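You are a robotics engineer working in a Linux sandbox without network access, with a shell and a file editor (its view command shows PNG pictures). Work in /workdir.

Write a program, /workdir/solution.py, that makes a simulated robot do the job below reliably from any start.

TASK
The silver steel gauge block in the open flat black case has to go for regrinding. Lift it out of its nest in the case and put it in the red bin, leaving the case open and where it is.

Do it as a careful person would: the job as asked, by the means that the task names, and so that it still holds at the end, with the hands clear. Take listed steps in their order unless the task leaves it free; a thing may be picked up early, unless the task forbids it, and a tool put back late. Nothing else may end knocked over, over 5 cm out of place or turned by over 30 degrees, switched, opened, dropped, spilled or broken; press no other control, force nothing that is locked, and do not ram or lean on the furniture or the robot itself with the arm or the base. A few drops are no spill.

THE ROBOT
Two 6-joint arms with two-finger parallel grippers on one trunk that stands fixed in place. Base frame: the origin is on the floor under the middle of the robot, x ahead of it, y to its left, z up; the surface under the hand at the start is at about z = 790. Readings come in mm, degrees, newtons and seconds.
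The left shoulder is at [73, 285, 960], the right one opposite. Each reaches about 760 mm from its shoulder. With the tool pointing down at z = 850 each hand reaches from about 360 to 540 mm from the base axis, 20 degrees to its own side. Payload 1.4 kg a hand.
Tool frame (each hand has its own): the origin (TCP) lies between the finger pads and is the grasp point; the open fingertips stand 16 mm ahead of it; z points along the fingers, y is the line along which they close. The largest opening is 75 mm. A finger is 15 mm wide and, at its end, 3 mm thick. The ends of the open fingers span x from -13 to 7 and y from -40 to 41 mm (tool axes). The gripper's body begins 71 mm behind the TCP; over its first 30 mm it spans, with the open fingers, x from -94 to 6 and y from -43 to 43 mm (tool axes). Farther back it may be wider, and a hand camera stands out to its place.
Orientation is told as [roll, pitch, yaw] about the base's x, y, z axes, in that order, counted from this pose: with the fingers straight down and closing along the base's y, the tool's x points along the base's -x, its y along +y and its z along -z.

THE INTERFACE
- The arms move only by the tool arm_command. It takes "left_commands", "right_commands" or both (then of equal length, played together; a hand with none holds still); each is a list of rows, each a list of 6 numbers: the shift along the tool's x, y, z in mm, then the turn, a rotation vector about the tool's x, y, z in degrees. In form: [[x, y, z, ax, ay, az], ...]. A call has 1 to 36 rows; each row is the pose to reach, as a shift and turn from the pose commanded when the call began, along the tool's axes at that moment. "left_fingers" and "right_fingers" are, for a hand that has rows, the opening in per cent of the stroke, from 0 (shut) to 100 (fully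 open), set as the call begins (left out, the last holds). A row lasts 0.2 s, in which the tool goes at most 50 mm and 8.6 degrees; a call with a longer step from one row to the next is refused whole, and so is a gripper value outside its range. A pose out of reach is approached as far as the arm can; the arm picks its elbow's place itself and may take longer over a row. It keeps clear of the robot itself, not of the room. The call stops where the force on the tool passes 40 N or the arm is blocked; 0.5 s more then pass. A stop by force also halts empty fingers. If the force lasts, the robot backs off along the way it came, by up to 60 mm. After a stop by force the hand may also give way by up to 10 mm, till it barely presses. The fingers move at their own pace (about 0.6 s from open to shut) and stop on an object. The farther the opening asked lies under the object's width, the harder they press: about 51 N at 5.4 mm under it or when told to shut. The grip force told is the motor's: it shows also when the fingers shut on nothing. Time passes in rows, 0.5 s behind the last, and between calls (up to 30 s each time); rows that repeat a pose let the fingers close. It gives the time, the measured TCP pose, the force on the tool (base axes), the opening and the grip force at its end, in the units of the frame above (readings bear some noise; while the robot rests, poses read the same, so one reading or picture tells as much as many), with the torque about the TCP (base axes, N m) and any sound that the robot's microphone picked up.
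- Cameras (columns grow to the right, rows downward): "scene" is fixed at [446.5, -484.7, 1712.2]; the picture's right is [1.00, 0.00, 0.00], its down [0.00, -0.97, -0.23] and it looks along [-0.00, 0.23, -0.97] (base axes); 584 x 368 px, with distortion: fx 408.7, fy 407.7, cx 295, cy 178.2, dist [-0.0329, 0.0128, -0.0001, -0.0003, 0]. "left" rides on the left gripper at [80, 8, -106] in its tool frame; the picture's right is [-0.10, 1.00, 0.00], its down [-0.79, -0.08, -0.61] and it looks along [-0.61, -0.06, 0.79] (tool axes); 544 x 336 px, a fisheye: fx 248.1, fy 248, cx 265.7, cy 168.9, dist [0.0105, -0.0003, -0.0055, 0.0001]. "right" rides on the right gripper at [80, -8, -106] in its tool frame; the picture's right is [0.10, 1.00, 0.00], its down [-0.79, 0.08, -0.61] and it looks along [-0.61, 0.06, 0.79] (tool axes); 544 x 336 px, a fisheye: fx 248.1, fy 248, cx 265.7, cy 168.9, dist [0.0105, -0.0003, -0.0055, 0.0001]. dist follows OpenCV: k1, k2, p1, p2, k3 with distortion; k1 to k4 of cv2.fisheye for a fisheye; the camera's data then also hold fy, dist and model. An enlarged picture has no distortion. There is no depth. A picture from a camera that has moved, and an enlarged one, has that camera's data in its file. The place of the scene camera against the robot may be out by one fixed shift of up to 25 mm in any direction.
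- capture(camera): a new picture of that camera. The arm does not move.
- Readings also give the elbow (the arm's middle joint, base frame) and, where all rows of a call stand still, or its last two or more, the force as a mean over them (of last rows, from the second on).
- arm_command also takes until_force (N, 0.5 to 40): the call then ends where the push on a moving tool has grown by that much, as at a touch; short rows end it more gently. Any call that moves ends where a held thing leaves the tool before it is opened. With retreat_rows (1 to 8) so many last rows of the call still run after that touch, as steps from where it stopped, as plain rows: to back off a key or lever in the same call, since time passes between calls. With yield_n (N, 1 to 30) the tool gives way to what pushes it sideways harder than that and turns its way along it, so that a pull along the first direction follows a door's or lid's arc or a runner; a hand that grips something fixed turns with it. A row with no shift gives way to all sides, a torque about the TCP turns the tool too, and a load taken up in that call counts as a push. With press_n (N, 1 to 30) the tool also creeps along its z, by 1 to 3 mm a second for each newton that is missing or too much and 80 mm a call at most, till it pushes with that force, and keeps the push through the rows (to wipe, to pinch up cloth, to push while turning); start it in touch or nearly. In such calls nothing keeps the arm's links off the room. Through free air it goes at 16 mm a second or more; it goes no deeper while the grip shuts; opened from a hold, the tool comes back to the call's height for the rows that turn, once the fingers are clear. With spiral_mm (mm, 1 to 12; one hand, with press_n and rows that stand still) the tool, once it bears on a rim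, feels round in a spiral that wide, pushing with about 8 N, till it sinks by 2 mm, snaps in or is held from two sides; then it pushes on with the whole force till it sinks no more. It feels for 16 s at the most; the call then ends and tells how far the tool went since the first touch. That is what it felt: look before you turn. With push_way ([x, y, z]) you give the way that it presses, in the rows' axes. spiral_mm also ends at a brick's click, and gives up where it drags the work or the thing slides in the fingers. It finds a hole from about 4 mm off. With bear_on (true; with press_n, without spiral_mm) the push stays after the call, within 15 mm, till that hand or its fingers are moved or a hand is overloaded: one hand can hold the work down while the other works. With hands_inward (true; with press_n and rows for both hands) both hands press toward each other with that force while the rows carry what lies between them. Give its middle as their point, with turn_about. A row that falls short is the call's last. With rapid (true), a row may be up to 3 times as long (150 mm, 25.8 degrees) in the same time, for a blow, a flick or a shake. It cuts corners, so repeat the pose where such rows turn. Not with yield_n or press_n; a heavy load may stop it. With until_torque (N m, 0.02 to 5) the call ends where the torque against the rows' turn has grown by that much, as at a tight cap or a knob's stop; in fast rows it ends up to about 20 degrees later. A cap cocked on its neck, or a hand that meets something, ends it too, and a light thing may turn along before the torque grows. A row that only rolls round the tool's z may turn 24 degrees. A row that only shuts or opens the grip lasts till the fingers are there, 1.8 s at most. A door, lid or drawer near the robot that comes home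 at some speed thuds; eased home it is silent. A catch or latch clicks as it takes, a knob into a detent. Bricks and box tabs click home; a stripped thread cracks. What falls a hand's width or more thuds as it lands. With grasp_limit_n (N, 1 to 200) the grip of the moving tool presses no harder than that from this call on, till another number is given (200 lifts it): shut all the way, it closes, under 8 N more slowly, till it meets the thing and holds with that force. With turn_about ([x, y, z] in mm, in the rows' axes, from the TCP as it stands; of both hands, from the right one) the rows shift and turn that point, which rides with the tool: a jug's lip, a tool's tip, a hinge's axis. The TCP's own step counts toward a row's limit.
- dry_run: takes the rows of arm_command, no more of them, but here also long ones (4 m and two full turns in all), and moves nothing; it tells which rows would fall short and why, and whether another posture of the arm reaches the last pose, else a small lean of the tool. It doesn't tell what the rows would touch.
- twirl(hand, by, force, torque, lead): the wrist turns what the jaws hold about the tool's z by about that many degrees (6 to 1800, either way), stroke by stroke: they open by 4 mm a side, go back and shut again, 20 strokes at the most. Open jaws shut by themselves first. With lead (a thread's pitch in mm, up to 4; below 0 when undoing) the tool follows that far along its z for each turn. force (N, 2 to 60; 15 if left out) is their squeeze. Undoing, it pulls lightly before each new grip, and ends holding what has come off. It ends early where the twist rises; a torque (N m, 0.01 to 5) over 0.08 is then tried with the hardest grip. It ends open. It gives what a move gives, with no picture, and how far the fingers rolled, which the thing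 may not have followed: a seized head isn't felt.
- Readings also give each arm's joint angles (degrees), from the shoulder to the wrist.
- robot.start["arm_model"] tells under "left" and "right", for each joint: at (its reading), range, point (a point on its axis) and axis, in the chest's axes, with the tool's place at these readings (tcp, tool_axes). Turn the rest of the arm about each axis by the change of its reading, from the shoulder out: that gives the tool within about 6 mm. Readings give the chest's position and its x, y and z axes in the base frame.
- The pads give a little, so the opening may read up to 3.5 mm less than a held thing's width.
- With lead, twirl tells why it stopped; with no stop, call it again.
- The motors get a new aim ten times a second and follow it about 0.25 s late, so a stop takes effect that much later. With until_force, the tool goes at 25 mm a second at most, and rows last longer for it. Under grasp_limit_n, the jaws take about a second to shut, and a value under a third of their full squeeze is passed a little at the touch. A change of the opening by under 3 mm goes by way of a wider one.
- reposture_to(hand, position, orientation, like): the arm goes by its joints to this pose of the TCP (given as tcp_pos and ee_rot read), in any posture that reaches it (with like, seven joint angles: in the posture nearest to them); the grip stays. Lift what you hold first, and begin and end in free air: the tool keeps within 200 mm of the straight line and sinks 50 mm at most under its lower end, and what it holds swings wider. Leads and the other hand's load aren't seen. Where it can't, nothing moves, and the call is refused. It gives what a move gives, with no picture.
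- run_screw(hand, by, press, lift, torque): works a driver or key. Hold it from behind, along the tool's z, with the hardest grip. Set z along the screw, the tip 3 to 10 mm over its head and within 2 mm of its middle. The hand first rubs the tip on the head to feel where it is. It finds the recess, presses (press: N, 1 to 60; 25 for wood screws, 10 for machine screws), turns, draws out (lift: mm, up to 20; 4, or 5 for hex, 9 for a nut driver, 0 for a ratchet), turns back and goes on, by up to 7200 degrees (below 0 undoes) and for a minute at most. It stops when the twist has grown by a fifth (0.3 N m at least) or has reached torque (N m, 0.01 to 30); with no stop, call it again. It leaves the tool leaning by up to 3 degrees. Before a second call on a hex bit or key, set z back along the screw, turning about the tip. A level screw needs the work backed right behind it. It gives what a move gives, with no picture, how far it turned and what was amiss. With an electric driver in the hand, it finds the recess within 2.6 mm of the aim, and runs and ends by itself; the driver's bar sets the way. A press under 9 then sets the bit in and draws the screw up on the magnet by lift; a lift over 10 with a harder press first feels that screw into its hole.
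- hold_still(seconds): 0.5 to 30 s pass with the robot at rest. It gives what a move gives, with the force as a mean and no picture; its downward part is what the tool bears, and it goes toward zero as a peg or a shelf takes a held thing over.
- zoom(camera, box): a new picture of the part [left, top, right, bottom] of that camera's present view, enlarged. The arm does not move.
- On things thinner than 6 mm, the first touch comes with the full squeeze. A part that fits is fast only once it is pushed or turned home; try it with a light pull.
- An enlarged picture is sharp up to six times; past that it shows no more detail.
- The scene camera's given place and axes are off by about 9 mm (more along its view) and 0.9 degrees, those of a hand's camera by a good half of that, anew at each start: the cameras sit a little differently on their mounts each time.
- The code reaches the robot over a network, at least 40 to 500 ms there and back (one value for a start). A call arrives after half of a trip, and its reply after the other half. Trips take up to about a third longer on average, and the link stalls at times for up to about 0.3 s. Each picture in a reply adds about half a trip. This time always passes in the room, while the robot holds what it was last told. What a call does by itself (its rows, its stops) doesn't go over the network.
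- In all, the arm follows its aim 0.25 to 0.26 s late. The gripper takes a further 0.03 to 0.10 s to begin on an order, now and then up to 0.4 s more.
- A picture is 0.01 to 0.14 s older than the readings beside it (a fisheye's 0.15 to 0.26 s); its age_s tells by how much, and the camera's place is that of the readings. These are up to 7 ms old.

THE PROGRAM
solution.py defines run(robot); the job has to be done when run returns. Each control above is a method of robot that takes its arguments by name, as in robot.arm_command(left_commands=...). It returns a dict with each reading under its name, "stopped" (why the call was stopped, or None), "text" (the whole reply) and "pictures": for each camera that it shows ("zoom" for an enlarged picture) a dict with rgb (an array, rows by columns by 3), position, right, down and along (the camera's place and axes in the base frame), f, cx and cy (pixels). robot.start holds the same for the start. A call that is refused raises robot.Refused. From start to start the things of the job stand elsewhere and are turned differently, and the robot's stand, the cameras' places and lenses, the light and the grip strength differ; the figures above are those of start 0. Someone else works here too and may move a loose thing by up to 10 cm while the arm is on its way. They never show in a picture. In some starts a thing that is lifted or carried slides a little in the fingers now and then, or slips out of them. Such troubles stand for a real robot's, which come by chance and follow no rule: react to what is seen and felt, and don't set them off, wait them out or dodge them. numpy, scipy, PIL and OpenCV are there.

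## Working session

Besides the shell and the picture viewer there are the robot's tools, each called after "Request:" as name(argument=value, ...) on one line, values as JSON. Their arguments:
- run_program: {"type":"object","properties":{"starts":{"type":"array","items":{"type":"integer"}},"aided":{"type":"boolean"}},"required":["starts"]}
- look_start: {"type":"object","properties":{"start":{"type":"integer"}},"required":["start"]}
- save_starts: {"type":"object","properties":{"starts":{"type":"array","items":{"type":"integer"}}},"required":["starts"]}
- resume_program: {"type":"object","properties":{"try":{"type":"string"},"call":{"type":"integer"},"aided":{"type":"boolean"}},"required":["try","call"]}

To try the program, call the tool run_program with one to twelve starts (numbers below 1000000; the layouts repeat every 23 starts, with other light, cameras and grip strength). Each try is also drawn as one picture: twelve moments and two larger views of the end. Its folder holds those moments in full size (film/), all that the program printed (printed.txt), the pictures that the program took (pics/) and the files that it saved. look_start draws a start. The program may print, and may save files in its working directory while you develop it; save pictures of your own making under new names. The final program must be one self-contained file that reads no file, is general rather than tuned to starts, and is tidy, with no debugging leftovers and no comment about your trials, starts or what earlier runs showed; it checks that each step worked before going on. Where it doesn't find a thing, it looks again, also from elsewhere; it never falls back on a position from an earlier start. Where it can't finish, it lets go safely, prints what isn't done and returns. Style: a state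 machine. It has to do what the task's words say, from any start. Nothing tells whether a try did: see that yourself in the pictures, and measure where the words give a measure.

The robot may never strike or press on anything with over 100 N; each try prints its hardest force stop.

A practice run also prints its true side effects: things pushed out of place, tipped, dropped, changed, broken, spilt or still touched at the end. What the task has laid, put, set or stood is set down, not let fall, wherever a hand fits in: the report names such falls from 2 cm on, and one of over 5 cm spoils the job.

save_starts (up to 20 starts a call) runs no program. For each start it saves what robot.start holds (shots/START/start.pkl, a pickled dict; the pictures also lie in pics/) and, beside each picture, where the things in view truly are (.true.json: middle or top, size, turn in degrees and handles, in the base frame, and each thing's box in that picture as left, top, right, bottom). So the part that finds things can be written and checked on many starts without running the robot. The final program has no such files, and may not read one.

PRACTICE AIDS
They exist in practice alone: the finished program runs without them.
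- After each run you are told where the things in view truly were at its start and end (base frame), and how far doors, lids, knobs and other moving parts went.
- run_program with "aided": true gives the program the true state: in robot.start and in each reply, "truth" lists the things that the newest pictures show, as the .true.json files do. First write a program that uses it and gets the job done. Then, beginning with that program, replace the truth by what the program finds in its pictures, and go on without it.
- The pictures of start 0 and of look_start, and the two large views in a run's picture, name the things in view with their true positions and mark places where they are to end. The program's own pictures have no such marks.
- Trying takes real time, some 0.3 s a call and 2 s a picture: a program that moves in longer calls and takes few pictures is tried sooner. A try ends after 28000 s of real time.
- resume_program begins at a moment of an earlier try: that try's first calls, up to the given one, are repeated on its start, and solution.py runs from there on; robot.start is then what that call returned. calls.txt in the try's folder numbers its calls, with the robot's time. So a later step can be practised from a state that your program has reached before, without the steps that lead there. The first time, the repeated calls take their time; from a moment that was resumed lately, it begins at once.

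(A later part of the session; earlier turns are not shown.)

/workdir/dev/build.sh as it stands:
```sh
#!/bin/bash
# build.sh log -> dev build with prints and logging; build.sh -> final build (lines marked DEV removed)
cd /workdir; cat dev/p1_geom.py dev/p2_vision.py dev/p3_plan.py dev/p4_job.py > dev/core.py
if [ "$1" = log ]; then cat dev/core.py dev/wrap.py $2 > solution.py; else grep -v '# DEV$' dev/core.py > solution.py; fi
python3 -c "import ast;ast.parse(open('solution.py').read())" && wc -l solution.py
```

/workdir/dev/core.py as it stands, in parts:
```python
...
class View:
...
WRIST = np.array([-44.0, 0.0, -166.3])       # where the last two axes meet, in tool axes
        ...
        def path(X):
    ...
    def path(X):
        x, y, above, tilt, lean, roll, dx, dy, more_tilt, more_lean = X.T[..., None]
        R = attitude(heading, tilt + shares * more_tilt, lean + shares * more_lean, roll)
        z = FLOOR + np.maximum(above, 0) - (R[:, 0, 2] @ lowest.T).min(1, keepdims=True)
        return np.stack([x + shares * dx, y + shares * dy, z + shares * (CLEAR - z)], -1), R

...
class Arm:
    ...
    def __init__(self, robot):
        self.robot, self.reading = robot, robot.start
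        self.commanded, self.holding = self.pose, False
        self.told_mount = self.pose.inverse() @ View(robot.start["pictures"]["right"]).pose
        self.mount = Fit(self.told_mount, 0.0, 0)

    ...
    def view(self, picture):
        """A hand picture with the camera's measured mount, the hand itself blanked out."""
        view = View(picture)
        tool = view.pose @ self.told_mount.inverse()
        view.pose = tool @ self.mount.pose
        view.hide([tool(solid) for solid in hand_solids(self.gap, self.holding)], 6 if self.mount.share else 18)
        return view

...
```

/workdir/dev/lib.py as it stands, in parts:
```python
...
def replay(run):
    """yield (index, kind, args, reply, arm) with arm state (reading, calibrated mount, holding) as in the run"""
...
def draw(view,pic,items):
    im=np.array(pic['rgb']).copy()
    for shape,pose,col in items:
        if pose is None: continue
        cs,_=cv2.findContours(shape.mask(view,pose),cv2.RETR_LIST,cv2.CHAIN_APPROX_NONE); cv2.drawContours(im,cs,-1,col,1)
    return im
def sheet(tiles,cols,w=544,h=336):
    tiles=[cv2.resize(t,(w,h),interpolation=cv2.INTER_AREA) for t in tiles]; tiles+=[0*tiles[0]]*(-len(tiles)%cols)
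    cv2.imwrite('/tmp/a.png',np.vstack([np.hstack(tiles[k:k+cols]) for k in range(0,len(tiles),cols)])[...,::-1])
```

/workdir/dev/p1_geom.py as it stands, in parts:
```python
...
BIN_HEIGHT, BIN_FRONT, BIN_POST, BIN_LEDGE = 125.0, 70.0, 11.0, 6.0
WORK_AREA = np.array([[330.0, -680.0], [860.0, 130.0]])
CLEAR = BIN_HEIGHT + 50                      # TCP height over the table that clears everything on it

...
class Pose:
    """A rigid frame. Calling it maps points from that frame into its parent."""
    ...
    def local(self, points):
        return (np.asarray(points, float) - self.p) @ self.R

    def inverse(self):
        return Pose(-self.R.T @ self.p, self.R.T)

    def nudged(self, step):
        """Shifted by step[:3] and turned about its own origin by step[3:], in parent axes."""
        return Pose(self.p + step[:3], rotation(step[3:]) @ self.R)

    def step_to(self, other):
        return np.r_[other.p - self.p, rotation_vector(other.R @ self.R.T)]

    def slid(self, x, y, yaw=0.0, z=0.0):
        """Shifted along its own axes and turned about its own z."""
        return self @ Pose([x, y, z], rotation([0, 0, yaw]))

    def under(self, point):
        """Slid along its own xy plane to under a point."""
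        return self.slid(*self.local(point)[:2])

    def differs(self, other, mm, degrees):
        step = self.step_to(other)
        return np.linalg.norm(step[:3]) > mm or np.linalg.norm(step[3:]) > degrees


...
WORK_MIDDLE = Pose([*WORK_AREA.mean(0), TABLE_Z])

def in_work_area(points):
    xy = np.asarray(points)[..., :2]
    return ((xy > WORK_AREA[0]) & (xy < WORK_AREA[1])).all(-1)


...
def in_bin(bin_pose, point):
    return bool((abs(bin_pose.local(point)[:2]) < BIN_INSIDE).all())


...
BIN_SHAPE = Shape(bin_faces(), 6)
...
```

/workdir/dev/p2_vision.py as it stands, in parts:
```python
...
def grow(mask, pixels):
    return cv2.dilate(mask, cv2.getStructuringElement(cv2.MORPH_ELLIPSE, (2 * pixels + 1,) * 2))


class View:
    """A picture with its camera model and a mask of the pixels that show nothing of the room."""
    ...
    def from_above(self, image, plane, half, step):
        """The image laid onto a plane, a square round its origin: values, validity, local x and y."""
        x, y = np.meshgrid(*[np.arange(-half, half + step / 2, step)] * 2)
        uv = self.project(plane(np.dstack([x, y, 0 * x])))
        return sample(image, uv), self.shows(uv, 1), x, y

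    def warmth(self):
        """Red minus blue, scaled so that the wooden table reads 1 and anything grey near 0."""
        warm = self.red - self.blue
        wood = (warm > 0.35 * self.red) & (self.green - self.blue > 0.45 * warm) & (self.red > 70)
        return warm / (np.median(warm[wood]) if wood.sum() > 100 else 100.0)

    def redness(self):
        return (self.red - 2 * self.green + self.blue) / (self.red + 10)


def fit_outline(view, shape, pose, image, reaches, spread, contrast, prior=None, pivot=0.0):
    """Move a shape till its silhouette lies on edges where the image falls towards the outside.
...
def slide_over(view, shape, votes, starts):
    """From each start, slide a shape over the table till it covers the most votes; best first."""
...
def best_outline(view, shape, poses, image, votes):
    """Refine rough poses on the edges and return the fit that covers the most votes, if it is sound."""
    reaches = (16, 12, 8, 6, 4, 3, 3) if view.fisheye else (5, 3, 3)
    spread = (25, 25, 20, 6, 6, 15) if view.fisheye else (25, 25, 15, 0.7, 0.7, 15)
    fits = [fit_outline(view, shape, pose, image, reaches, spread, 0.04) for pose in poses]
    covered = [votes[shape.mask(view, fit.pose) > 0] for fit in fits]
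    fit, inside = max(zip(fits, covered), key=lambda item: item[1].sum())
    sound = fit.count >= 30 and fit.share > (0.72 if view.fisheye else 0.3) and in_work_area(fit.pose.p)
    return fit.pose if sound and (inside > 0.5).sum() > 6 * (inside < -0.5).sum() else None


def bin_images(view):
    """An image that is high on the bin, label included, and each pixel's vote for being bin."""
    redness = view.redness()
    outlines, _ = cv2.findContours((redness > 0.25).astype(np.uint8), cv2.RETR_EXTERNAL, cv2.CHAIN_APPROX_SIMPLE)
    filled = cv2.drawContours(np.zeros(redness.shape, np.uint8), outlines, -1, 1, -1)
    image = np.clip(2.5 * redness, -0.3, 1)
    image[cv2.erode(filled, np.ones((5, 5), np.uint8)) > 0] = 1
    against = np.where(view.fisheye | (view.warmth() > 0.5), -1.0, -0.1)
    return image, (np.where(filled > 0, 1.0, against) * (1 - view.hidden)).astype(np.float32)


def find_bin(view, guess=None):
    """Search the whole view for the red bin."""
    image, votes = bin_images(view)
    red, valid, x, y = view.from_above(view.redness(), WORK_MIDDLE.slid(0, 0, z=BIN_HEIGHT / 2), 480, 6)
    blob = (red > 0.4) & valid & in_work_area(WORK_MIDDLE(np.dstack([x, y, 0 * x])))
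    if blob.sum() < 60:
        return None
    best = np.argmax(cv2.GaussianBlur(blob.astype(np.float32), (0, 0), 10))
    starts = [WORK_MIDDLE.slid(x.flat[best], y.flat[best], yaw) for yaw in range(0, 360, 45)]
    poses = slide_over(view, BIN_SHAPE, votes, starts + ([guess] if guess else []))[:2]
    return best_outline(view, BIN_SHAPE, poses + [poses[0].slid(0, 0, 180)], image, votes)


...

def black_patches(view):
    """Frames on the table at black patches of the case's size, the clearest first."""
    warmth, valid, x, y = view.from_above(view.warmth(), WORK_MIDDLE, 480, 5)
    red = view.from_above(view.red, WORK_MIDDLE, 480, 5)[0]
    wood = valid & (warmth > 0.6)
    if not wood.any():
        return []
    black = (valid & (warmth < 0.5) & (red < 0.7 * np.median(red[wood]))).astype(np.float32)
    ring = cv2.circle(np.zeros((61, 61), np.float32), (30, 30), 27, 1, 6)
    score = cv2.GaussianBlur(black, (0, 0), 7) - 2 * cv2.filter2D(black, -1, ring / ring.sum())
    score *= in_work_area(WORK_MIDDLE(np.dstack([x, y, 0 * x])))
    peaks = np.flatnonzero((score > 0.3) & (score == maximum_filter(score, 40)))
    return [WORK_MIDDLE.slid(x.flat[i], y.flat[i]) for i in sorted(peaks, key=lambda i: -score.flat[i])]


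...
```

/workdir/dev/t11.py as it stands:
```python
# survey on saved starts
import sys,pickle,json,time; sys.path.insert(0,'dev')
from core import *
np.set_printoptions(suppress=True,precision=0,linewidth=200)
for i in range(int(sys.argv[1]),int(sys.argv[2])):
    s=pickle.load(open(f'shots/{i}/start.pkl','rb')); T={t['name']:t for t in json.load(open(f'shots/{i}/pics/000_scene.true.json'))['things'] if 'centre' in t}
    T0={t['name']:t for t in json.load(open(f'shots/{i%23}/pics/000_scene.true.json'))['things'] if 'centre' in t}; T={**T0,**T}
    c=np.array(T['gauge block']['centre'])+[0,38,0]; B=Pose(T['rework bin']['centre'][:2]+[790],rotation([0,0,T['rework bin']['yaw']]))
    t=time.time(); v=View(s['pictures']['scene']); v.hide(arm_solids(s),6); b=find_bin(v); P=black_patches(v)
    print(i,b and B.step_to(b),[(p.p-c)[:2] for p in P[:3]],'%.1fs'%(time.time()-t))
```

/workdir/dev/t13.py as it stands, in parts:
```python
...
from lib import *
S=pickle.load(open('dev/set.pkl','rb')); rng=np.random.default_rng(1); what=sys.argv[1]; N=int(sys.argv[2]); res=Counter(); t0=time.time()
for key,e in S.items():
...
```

```bash
cd /workdir && python3 - <<'E'
p='dev/p2_vision.py'; s=open(p).read()
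a=s.index('def find_bin'); b=s.index('def black_patches')
s=s[:a]+'''def covers_red(view, bin_pose, votes):
    """Whether the bin's silhouette and the red in the view are the same."""
    mask = BIN_SHAPE.mask(view, bin_pose)
    wrong = (votes[mask > 0] < -0.5).sum() + (votes[grow(mask, 30) > mask] > 0.5).sum()
    return wrong < 0.08 * (votes[mask > 0] > 0.5).sum()


def find_bin(view, guess=None):
    """Search the whole view for the red bin."""
    image, votes = bin_images(view)
    red, valid, x, y = view.from_above(view.redness(), WORK_MIDDLE.slid(0, 0, z=BIN_HEIGHT / 2), 480, 6)
    blob = (red > 0.4) & valid & in_work_area(WORK_MIDDLE(np.dstack([x, y, 0 * x])))
    if blob.sum() < 60:
        return None
    best = np.argmax(cv2.GaussianBlur(blob.astype(np.float32), (0, 0), 10))
    starts = [WORK_MIDDLE.slid(x.flat[best], y.flat[best], yaw) for yaw in range(0, 360, 45)]
    poses = slide_over(view, BIN_SHAPE, votes, starts + ([guess] if guess else []))[:2]
    pose = best_outline(view, BIN_SHAPE, poses + [poses[0].slid(0, 0, 180)], image, votes)
    return pose if pose and (not view.fisheye or covers_red(view, pose, votes)) else None


def shows_front(view, bin_pose):
    """Whether the view tells the bin's low front from its back."""
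    votes = bin_images(view)[1]
    as_fitted, reversed_ = (votes[BIN_SHAPE.mask(view, bin_pose.slid(0, 0, yaw)) > 0].sum() for yaw in (0, 180))
    return as_fitted > 1.025 * reversed_


def follow_bin(view, bin_pose, front_known):
    """Refit the bin, of which only a part need show, close to where it was last seen; None if it is not there."""
    image, votes = bin_images(view)
    fits = []
    for yaw in (0,) if front_known else (0, 180):
        prior = bin_pose.slid(0, 0, yaw)
        for start in (prior, *slide_over(view, BIN_SHAPE, votes, [prior])):
            fit = fit_outline(view, BIN_SHAPE, start, image, (24, 16, 12, 8, 6, 4, 3, 3),
                              (6, 6, 7, 2.5, 2.5, 2), 0.04, prior, PIVOT)
            if (fit.share > 0.75 and fit.count >= 30 and not fit.pose.differs(prior, 60, 12)
                    and covers_red(view, fit.pose, votes)):
                fits.append(fit._replace(pose=fit.pose.slid(0, 0, -yaw)))
    return max(fits, key=lambda fit: fit.share).pose if fits else None


'''+s[b:]
open(p,'w').write(s)
p='dev/p1_geom.py'; s=open(p).read()
s=s.replace('''CLEAR = BIN_HEIGHT + 50 ''','''PIVOT = 230.0                                # the arm's errors turn a seen thing about a point this far over it
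CLEAR = BIN_HEIGHT + 50 ''')
s=s.replace('''def in_work_area(points):''','''def levelled(pose):
    """A frame seen on the table, rid of the arm's error as far as its tilt tells of it."""
    return WORK_MIDDLE.under(pose([0, 0, PIVOT])).slid(0, 0, np.degrees(np.arctan2(pose.R[1, 0], pose.R[0, 0])))


def in_work_area(points):''')
open(p,'w').write(s)
E
dev/build.sh log
cat > dev/t14.py <<'E'
# levelled() accuracy; follow_bin on views while holding
from lib import *
import io,contextlib,os
S=pickle.load(open('dev/set.pkl','rb'))
for h in (0,150,200,230,260,300):
    core.PIVOT=h
    for k,T in (('b','B'),('c','C')):
        d=np.array([e[T].step_to(levelled(e[k].pose)) for e in S.values() if e[k] and e[k].share>.9]); print(h,k,len(d),'sd',d.std(0)[[0,1,5]],'max',abs(d).max(0)[[0,1,5]],end=' | ')
    print()
core.PIVOT=230
rng=np.random.default_rng(0); res=Counter(); H=[]
for run in sys.argv[1:]:
    run=os.path.basename(run); prior=next(e['b'].pose for key,e in S.items() if key[0]==run and e['b'] and e['b'].share>.88); B=next(e['B'] for key,e in S.items() if key[0]==run)
    with contextlib.redirect_stdout(io.StringIO()): steps=[(i,rep['pictures']['right'],a.view(rep['pictures']['right']),a.pose) for i,n,k,rep,a in replay(run) if n=='capture' and k['camera']=='right' and a.holding and in_bin(B,a.pose.p)]
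    for i,pic,v,tool in steps:
        got=follow_bin(v,prior,True); out=[]
        if got:
            d0=prior.step_to(got); prior=got; top=tool.p[2]>930
            for k in range(6):
                W=Pose(tool(WRIST)); err=np.r_[rng.normal(0,6,3),rng.normal(0,[3,4,2])]*(1 if top else .35); E=W.nudged(err)@W.inverse()
                g=follow_bin(v,E@got,True); miss=g and np.linalg.norm(g.local(tool.p)-got.local(tool.p))
                r='none' if g is None else 'ok' if miss<6 else 'WRONG'; res[top,r]+=1; out.append(g and round(miss))
            H.append(dict(key=(run,i),pic=pic,pose=v.pose,hidden=v.hidden>0,tool=tool,b=got))
        print(run,i,round(tool.p[2]),got and d0,out)
print(res); pickle.dump(H,open('dev/held.pkl','wb'))
E
python3 dev/t14.py runs/007* runs/008* runs/018*
```

```text
1247 solution.py
0 b 55 sd [13.1 10.3  1.1] max [50.9 33.6  3.1] | 0 c 30 sd [12.7  8.4  1. ] max [27.9 14.9  2.8] | 
150 b 55 sd [6.  6.5 1.1] max [24.  25.   3.1] | 150 c 30 sd [3.5 5.7 1. ] max [10.7 10.4  2.8] | 
200 b 55 sd [5.1 5.6 1.1] max [15.  22.1  3.1] | 200 c 30 sd [4.4 5.2 1. ] max [12.9 10.5  2.8] | 
230 b 55 sd [5.4 5.2 1.1] max [18.  20.4  3.1] | 230 c 30 sd [6.1 5.1 1. ] max [14.2 11.3  2.8] | 
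260 b 55 sd [6.2 5.  1.1] max [21.7 18.6  3.1] | 260 c 30 sd [8.1 5.2 1. ] max [16.3 12.1  2.8] | 
300 b 55 sd [7.8 5.  1.1] max [26.6 16.3  3.1] | 300 c 30 sd [10.9  5.5  1. ] max [21.8 13.2  2.8] | 
007_start0 47 978 [ 5.8  4.  -1.4 -0.5 -1.6  0.4] [0, 2, 5, 2, 1, 3]
007_start0 49 963 [-5.   3.4  2.2  1.3  0.9  0.1] [2, 3, 4, 2, 2, 4]
007_start0 51 925 [-2.7  2.2 -2.1  0.3  0.4  0.1] [0, 0, 1, 0, 0, 0]
007_start0 53 863 [-2.5  3.4 -1.2  0.3  0.3  0.5] [0, 0, 0, 0, 0, 4]
007_start1 34 958 [-0.5 -5.6  1.  -0.3  0.5  0.4] [0, 0, None, 0, 3, 1]
007_start1 36 938 [-1.2 -1.2 -1.9 -0.1  0.4 -0.1] [0, None, 0, 2, 1, 1]
007_start1 38 869 [-0.2  0.2 -1.1  0.5  0.  -0. ] [0, 0, 0, 2, 1, 0]
007_start5 39 967 [ 0.9 -9.2 -0.1 -1.  -0.4  0.1] [1, 3, 0, None, 1, None]
007_start5 41 926 [-1.7  1.2  0.   0.4  0.4 -0. ] [0, 0, 0, 0, 0, 0]
007_start5 43 860 None []
008_start10 33 992 [ 1.3  4.3 -0.8  0.8 -0.1  0.3] [1, 1, 4, 3, 2, 1]
008_start10 35 953 [-1.1 -4.8  3.6 -1.2  0.4 -0.4] [7, 1, 3, 4, 4, 3]
008_start10 37 922 [ 3.7  2.2 -1.  -0.  -0.4  0. ] [2, 5, 1, 2, 2, 5]
008_start10 39 862 [ 4.   0.7 -0.7  0.3 -0.8  0.2] [3, 1, 4, 1, 2, 1]
008_start2 43 966 [ 3.3 -4.3  5.5 -0.5  0.  -1. ] [3, None, 4, 3, 16, 2]
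008_start2 45 911 [ 6.7  0.5 -2.2  0.7 -0.8  0.2] [1, 0, 2, 0, 1, 2]
008_start2 47 853 [ 2.7 -0.3  0.4  0.4 -0.5  0.2] [1, 0, 0, 2, 0, 2]
008_start3 38 977 None []
008_start3 40 964 [ 3.7 -0.4 -0.1  0.1 -0.6 -1. ] [0, 0, 0, None, 1, 0]
008_start3 42 919 [1.1 3.1 0.6 0.2 0.1 0.2] [0, 0, 0, 0, 0, 0]
008_start3 44 856 [ 0.2  1.5 -0.7  0.  -0.1  0.4] [1, 3, 1, 0, 1, 1]
008_start4 61 960 [ 4.1  3.7  3.9  0.5 -0.8  0.4] [1, 15, 11, 16, 10, 7]
008_start4 63 928 [ 1.9 -0.3  0.2 -0.  -0.4 -0.2] [0, 1, 1, 4, 3, 3]
008_start4 65 867 [ 1.3  4.7  0.7  0.8 -0.3  0.9] [1, 1, 1, 1, 3, 1]
008_start7 53 1002 [ 0.6  1.7  0.4  0.1 -0.1 -0.3] [1, 1, 1, 1, 0, 2]
008_start7 55 964 [-6.   0.1 -1.3 -0.2  1.  -0.5] [0, 1, 2, 1, 3, 1]
008_start7 57 921 [-3.2  2.2 -0.3  0.2  0.5 -0.1] [0, 0, 0, 0, 0, 1]
008_start7 59 877 [-1.5  0.5 -2.3  0.2  0.2 -0.4] [0, 0, 0, 1, 0, 0]
008_start8 33 998 [ 4.3  2.3 -3.1  0.7 -1.7  0.2] [7, 4, 10, 6, 8, 5]
008_start8 35 963 [-4.6 -3.5  1.6 -0.8  1.1  0.2] [12, None, 9, None, 5, 6]
008_start8 37 926 [ 2.1  1.  -0.5 -0.1 -0.  -0.1] [0, 0, 1, 0, 1, 1]
008_start9 52 995 [3.4 2.  3.9 0.5 0.  0.3] [5, 5, None, 4, 1, None]
008_start9 54 957 [-5.3 -1.3  1.4 -0.4  0.8 -1. ] [0, 14, None, 3, 13, 5]
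008_start9 56 928 [ 0.2  0.6 -0.6  0.1 -0.   0.1] [2, 3, 4, 1, 0, 1]
008_start9 58 863 [ 3.3  3.1 -1.   0.8 -0.7  0. ] [None, 5, 2, None, 6, 6]
018_start11 54 978 [ 1.6  2.2 -1.7  0.7 -0.4  0.4] [None, 2, 3, 4, 3, 4]
018_start11 56 931 [-3.5  2.2 -0.8  0.3  0.6  0.1] [2, None, 5, 1, 2, 8]
018_start11 58 888 [-1.9 -0.3 -0.7 -0.1  0.4 -0.3] [2, 1, 2, 1, 1, 3]
018_start11 60 847 [-0.8  1.8  0.3  0.4  0.1 -0. ] [3, 2, 1, 2, 3, 1]
018_start11 65 822 None []
018_start12 59 959 None []
018_start12 61 912 None []
018_start12 63 868 [ 4.9  3.3 15.   0.5 -0.6 -0.4] [1, 4, 2, 4, 6, 3]
018_start12 65 825 None []
018_start12 68 807 None []
018_start23 55 981 [-8.7 -3.8 -6.3 -1.4  0.9 -0.6] [6, 2, 1, 17, None, 1]
018_start23 57 929 [-1.   1.3 -1.   0.2  0.3  0.4] [2, 1, 1, 1, 0, 1]
018_start23 59 887 [-1.6  0.3 -0.9  0.1  0.3  0.4] [0, 1, 1, 1, 0, 0]
018_start23 61 844 [-0.5 -0.4 -0.2 -0.1  0.1  0.2] [0, 1, 1, 4, 2, 1]
018_start23 64 839 [ 0.3  0.2 -0.1  0.  -0.1 -0.1] [3, 1, 2, 2, 3, 0]
018_start23 67 987 [ 5.9 -1.9  1.7 -2.1 -0.7 -0.3] [4, 8, 2, 9, 4, 1]
018_start23 69 977 [-6.2  2.3  1.4  1.1  1.3 -0.5] [5, None, 2, 4, None, 7]
018_start23 71 925 [-1.7  0.6 -1.5  0.5  0.5  0.4] [3, 2, 2, 1, 1, 3]
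018_start23 73 883 [-0.9  0.4 -1.   0.1  0.2  0.4] [1, 0, 2, 1, 2, 3]
018_start23 75 841 [ 1.3  0.3 -0.5  0.  -0.2  0.1] [4, 1, 1, 1, 1, 1]
018_start23 81 819 None []
Counter({(False, 'ok'): 158, (True, 'ok'): 88, (True, 'WRONG'): 22, (True, 'none'): 16, (False, 'none'): 2, (False, 'WRONG'): 2})
```

```bash
cd /workdir && sed -i 's/^PIVOT = 230.0/PIVOT = 200.0/' dev/p1_geom.py && dev/build.sh log && cat > dev/t15.py <<'E'
from lib import *
H={e['key']:e for e in pickle.load(open('dev/held.pkl','rb'))}; tiles=[]
for run,i in [('018_start12',59),('018_start12',61),('018_start12',63),('008_start3',38),('007_start5',43),('008_start4',61),('008_start8',35),('008_start9',54),('018_start23',55),('008_start2',43),('018_start11',54),('007_start1',34)]:
    pic=pickle.load(open(f'runs/{run}/log.pkl','rb'))[i][2]['pictures']['right']; v=View(pic); e=H.get((run,i))
    if e: v.pose=e['pose']
    tiles.append(draw(v,pic,[(BIN_SHAPE,e and e['b'],(0,255,0))]))
sheet(tiles,3,480,296)
E
python3 dev/t15.py
```

```text
1247 solution.py
```

View /tmp/a.png

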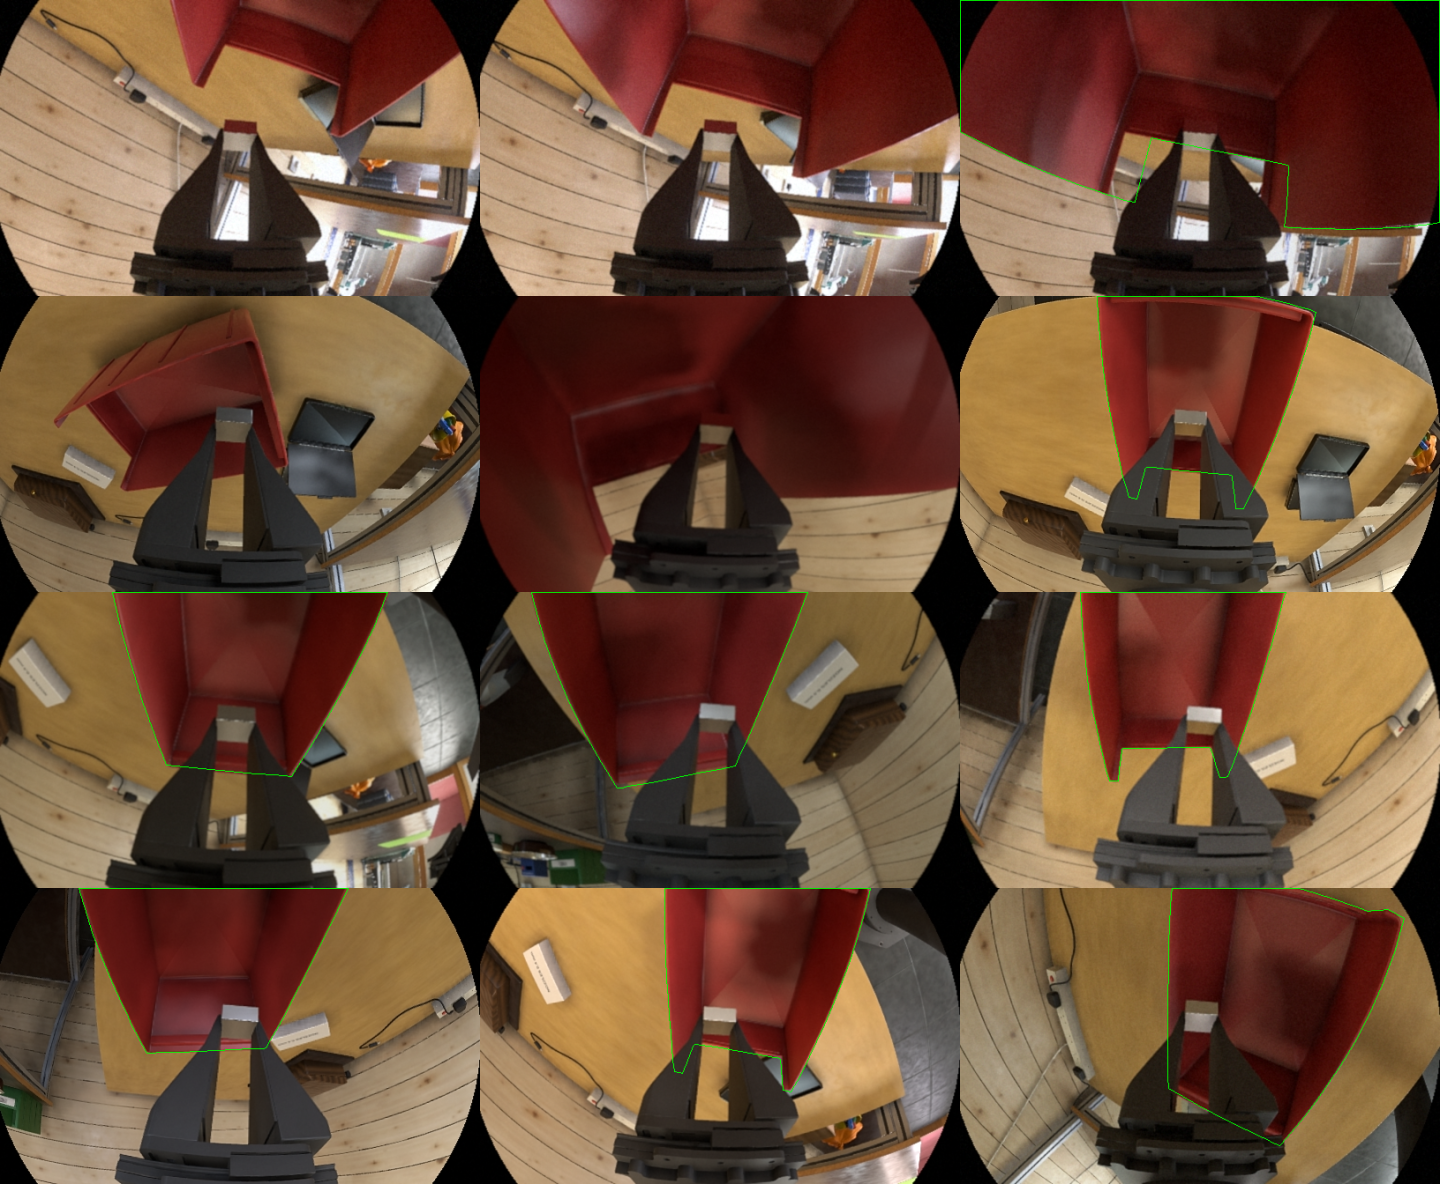

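```bash
cd /workdir && cat > dev/t16.py <<'E'
from lib import *
S=pickle.load(open('dev/set.pkl','rb')); tiles=[]
for run,idx in [('018_start12',(59,61,63)),('008_start3',(38,))]:
  prior=next(e['b'].pose for key,e in S.items() if key[0]==run and e['b'] and e['b'].share>.88)
  for i,n,k,rep,a in replay(run):
    if i in idx:
        pic=rep['pictures']['right']; v=a.view(pic); image,votes=bin_images(v)
        p=slide_over(v,BIN_SHAPE,votes,[prior])[0]
        f=fit_outline(v,BIN_SHAPE,p,image,(24,16,12,8,6,4,3,3),(6,6,7,2.5,2.5,2),0.04,prior,PIVOT)
        g=fit_outline(v,BIN_SHAPE,p,image,(12,8,6,4,3,3),(8,8,8,3,3,2),0.04,prior,PIVOT)
        print(i,prior.step_to(p),prior.step_to(f.pose),round(f.share,2),f.count,covers_red(v,f.pose,votes),prior.step_to(g.pose),round(g.share,2),g.count)
        tiles.append(draw(v,pic,[(BIN_SHAPE,prior,(255,255,255)),(BIN_SHAPE,p,(0,0,255)),(BIN_SHAPE,f.pose,(0,255,0))]))
        tiles.append(np.dstack([(votes*127+127).astype(np.uint8)]*3))
sheet(tiles,4,400,247)
E
python3 dev/t16.py
```

```text
      fingers (0.98, 112, array([ 4.5, -2.4,  3.1, -0.2, -0.1,  0.1]))
59 [20.  -4.   4.   3.6 -1.8 -0.1] [19.4 -5.4  4.8  1.2 -3.8 -1.5] 0.71 57 True [ 20.1 -10.6   9.4   0.4  -1.6   0.8] 0.85 69
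61 [ 24.  -10.   10.   -0.   -0.    2.4] [18.3 -7.1  8.   0.6 -3.1 -2.1] 0.71 60 True [ 21.3 -11.2  10.2   0.8  -0.8   1. ] 0.93 83
63 [92.  24.   4.   1.2  0.  -0. ] [ 4.9  3.1 15.   0.5 -0.6 -0.4] 0.77 63 True [ 5.   3.  15.   0.5 -0.6 -0.4] 0.78 65
      fingers (1.0, 114, array([-2.6,  2. , 12.4, -0.1, -0.1,  0.1]))
38 [10.  0. -6.  0. -3. -0.] [ 0.5  0.   0.4 -0.1 -0.5 -0.3] 0.96 237 False [ 0.5  0.   0.4 -0.1 -0.5 -0.3] 0.96 238
```

View /tmp/a.png

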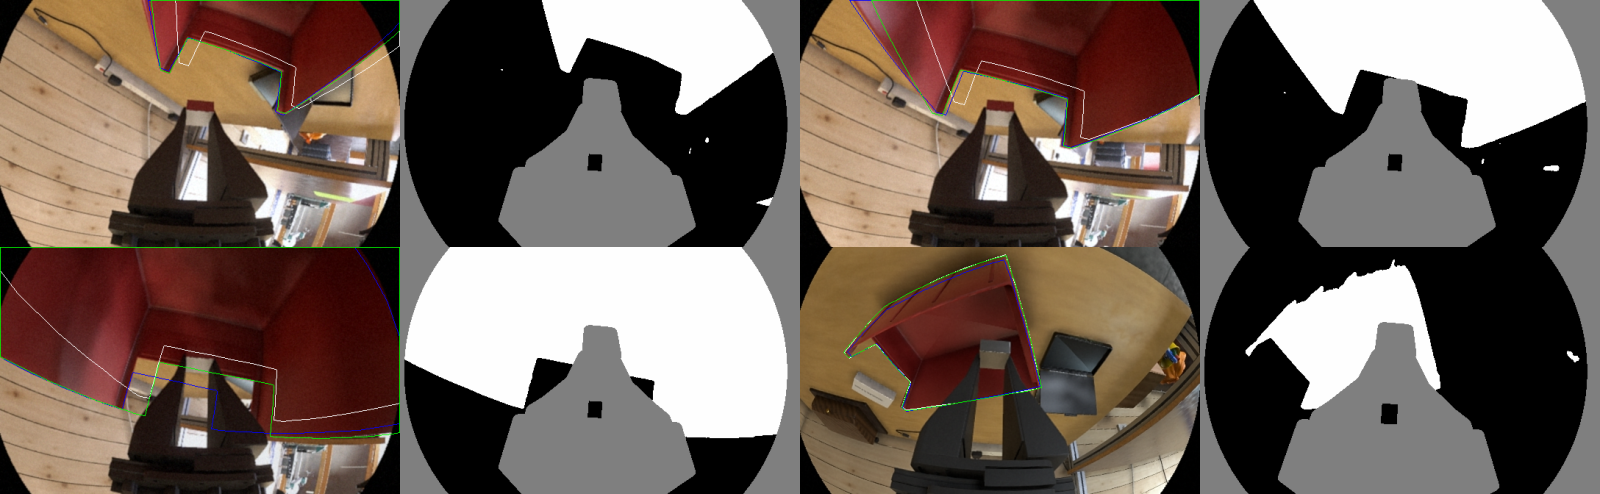

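```bash
cd /workdir && python3 - <<'E'
p='dev/p2_vision.py'; s=open(p).read()
s=s.replace('''        for start in (prior, *slide_over(view, BIN_SHAPE, votes, [prior])):
            fit = fit_outline(view, BIN_SHAPE, start, image, (24, 16, 12, 8, 6, 4, 3, 3),
                              (6, 6, 7, 2.5, 2.5, 2), 0.04, prior, PIVOT)
            if (fit.share > 0.75 and''','''        for start, wide in ((prior, (24, 16)), (slide_over(view, BIN_SHAPE, votes, [prior])[0], ())):
            fit = fit_outline(view, BIN_SHAPE, start, image, wide + (12, 8, 6, 4, 3, 3),
                              (7, 7, 7, 2.5, 2.5, 2), 0.04, prior, PIVOT)
            if (fit.share > 0.8 and''')
s=s.replace('''    against = np.where(view.fisheye | (view.warmth() > 0.5), -1.0, -0.1)
''','''    against = np.where((view.fisheye | (view.warmth() > 0.5)) & (redness < 0.12), -1.0, -0.1)
''')
open(p,'w').write(s)
E
dev/build.sh log; sed -i 's/for h in (0,150,200,230,260,300)/for h in ()/; s/core.PIVOT=230/pass/' dev/t14.py; (python3 dev/t14.py runs/007* runs/008* runs/018* | grep -E "None|Counter|[ \[][12][0-9],|, [12][0-9]\]"  & python3 dev/t13.py bin 5 v | sed 's/array//g'; wait); python3 dev/t11.py 0 80 | awk '{print $1,$2,$3,$4,$5,$6,$7,$8}' | grep -E "None|17[0-9]\.|180"
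```

```text
1247 solution.py
007_start1 34 958 [-0.7 -5.5  1.1 -0.2  0.6  0.4] [1, 0, None, 0, 3, 2]
007_start5 39 967 [ 0.9 -9.3 -0.  -1.  -0.4  0.1] [1, 2, 0, 2, 1, None]
007_start5 43 860 None []
008_start2 43 966 [ 3.2 -4.3  5.5 -0.5  0.1 -0.9] [4, None, 3, 4, 19, 3]
008_start3 40 964 [ 3.2 -0.4 -0.5  0.2 -0.2 -0.7] [None, 1, 1, 0, 1, None]
008_start4 61 960 [ 4.1  3.5  3.9  0.4 -0.8  0.4] [9, 3, None, 12, 12, None]
008_start7 55 964 [-5.8  0.1 -1.2 -0.2  0.9 -0.5] [1, 12, 4, 0, 1, 15]
008_start8 33 998 [ 4.5  2.6 -3.5  1.  -1.9  0.2] [16, None, 5, 10, 7, 6]
008_start8 35 963 [-4.9 -3.5  2.  -1.   1.3  0.3] [2, 9, 7, 14, 9, 5]
008_start9 54 957 [-5.1 -1.4  1.3 -0.5  0.6 -0.9] [8, 10, 13, 7, 4, 2]
008_start9 58 863 None []
018_start11 56 931 [-3.2  2.2 -0.7  0.1  0.5  0.1] [2, None, 6, 1, 2, 10]
018_start11 65 822 None []
018_start12 59 959 None []
018_start12 65 825 None []
018_start12 68 807 None []
018_start23 67 987 [ 6.3 -2.5  0.7 -2.6 -0.7 -0.4] [3, 4, 3, 5, None, 6]
018_start23 69 977 [-6.7  3.1  2.4  1.5  1.4 -0.5] [2, 4, 2, None, 2, 2]
018_start23 81 819 None []
Counter({(False, 'ok'): 161, (True, 'ok'): 100, (True, 'WRONG'): 21, (True, 'none'): 11, (False, 'WRONG'): 1})
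('008_start3', 53) [('WRONG', ([-5., -3.,  3.]), ([ 4., -0., -1.,  6., -4.,  6.])), ('WRONG', ([-5.,  1.,  0.]), ([ 4., -1., -1.,  7., -4.,  6.]))]
('018_start12', 23) [('WRONG', ([  2., -13.,  -2.]), ([-45.,  -2., -21., -22.,  -1.,  85.]))]
bin {'ok': 147, 'WRONG': 3} 0.25s each
11 [-24. 17. 23. 1. -0. 178.] [array([45.,
33 [-14. -26. -0. 0. 0. 179.] [array([
36 [ 17. -39. 15. -0. 0. -180.]
73 None [array([ 75., -10.]), array([-215., -515.])] 0.0s
```

```bash
cd /workdir && python3 - <<'E'
p='dev/p2_vision.py'; s=open(p).read()
s=s.replace('''    sound = fit.count >= 30 and fit.share > (0.72 if view.fisheye else 0.3) and in_work_area(fit.pose.p)
    return fit.pose if sound and (inside > 0.5).sum() > 6 * (inside < -0.5).sum() else None''','''    seen = fit.count >= 30 and fit.share > (0.72 if view.fisheye else 0.3)
    on_table = in_work_area(fit.pose.p) and not fit.pose.differs(levelled(fit.pose), 90, 17)
    return fit.pose if seen and on_table and (inside > 0.5).sum() > 6 * (inside < -0.5).sum() else None''')
open(p,'w').write(s)
E
dev/build.sh log; cat > dev/t16.py <<'E'
from lib import *
S=pickle.load(open('dev/set.pkl','rb')); tiles=[]
for run,idx in [('018_start12',(59,65)),('007_start5',(43,)),('008_start9',(58,))]:
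  prior=next(e['b'].pose for key,e in S.items() if key[0]==run and e['b'] and e['b'].share>.88)
  for i,n,k,rep,a in replay(run):
    if i in idx:
        pic=rep['pictures']['right']; v=a.view(pic); image,votes=bin_images(v)
        p=slide_over(v,BIN_SHAPE,votes,[prior])[0]
        f=fit_outline(v,BIN_SHAPE,p,image,(12,8,6,4,3,3),(7,7,7,2.5,2.5,2),0.04,prior,PIVOT)
        g=fit_outline(v,BIN_SHAPE,f.pose,image,(8,6,4,3,3),(7,7,7,2.5,2.5,2),0.04,f.pose,PIVOT)
        print(i,prior.step_to(p),prior.step_to(f.pose),round(f.share,2),f.count,covers_red(v,f.pose,votes),prior.step_to(g.pose),round(g.share,2),g.count)
        tiles.append(draw(v,pic,[(BIN_SHAPE,prior,(255,255,255)),(BIN_SHAPE,f.pose,(0,0,255)),(BIN_SHAPE,g.pose,(0,255,0))]))
sheet(tiles,2,544,336)
E
python3 dev/t16.py
```

```text
1248 solution.py
      fingers (0.98, 112, array([ 4.5, -2.4,  3.1, -0.2, -0.1,  0.1]))
59 [20.  -4.  10.   1.2  3.   0. ] [ 20.1 -10.3   8.8   0.4  -2.2   0.4] 0.79 64 True [ 19.6 -10.1   9.8   1.1  -0.8   1.2] 0.85 69
65 [ 24.   0.   0.  -0.   0. -12.] [ 3.2  2.4 -4.3  1.1 -0.6  0.3] 0.26 8 True [ 3.4  2.7 -4.3  1.1 -0.7  0.3] 0.26 8
      fingers (1.0, 114, array([ 8. , -0.2, -2. , -0.1, -0.1,  0. ]))
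43 [0. 0. 0. 0. 0. 0.] [0. 0. 0. 0. 0. 0.] 0.0 0 False [0. 0. 0. 0. 0. 0.] 0.0 0
      fingers (0.96, 110, array([-0.1, -0.1,  3.4, -0.2, -0.1,  0.1]))
58 [ 0. 68.  0.  0. -6.  0.] [ 1.4  2.4  3.9  0.7 -0.3  0.2] 0.77 34 True [ 1.5  2.3  4.   0.6 -0.3  0.3] 0.77 34
```

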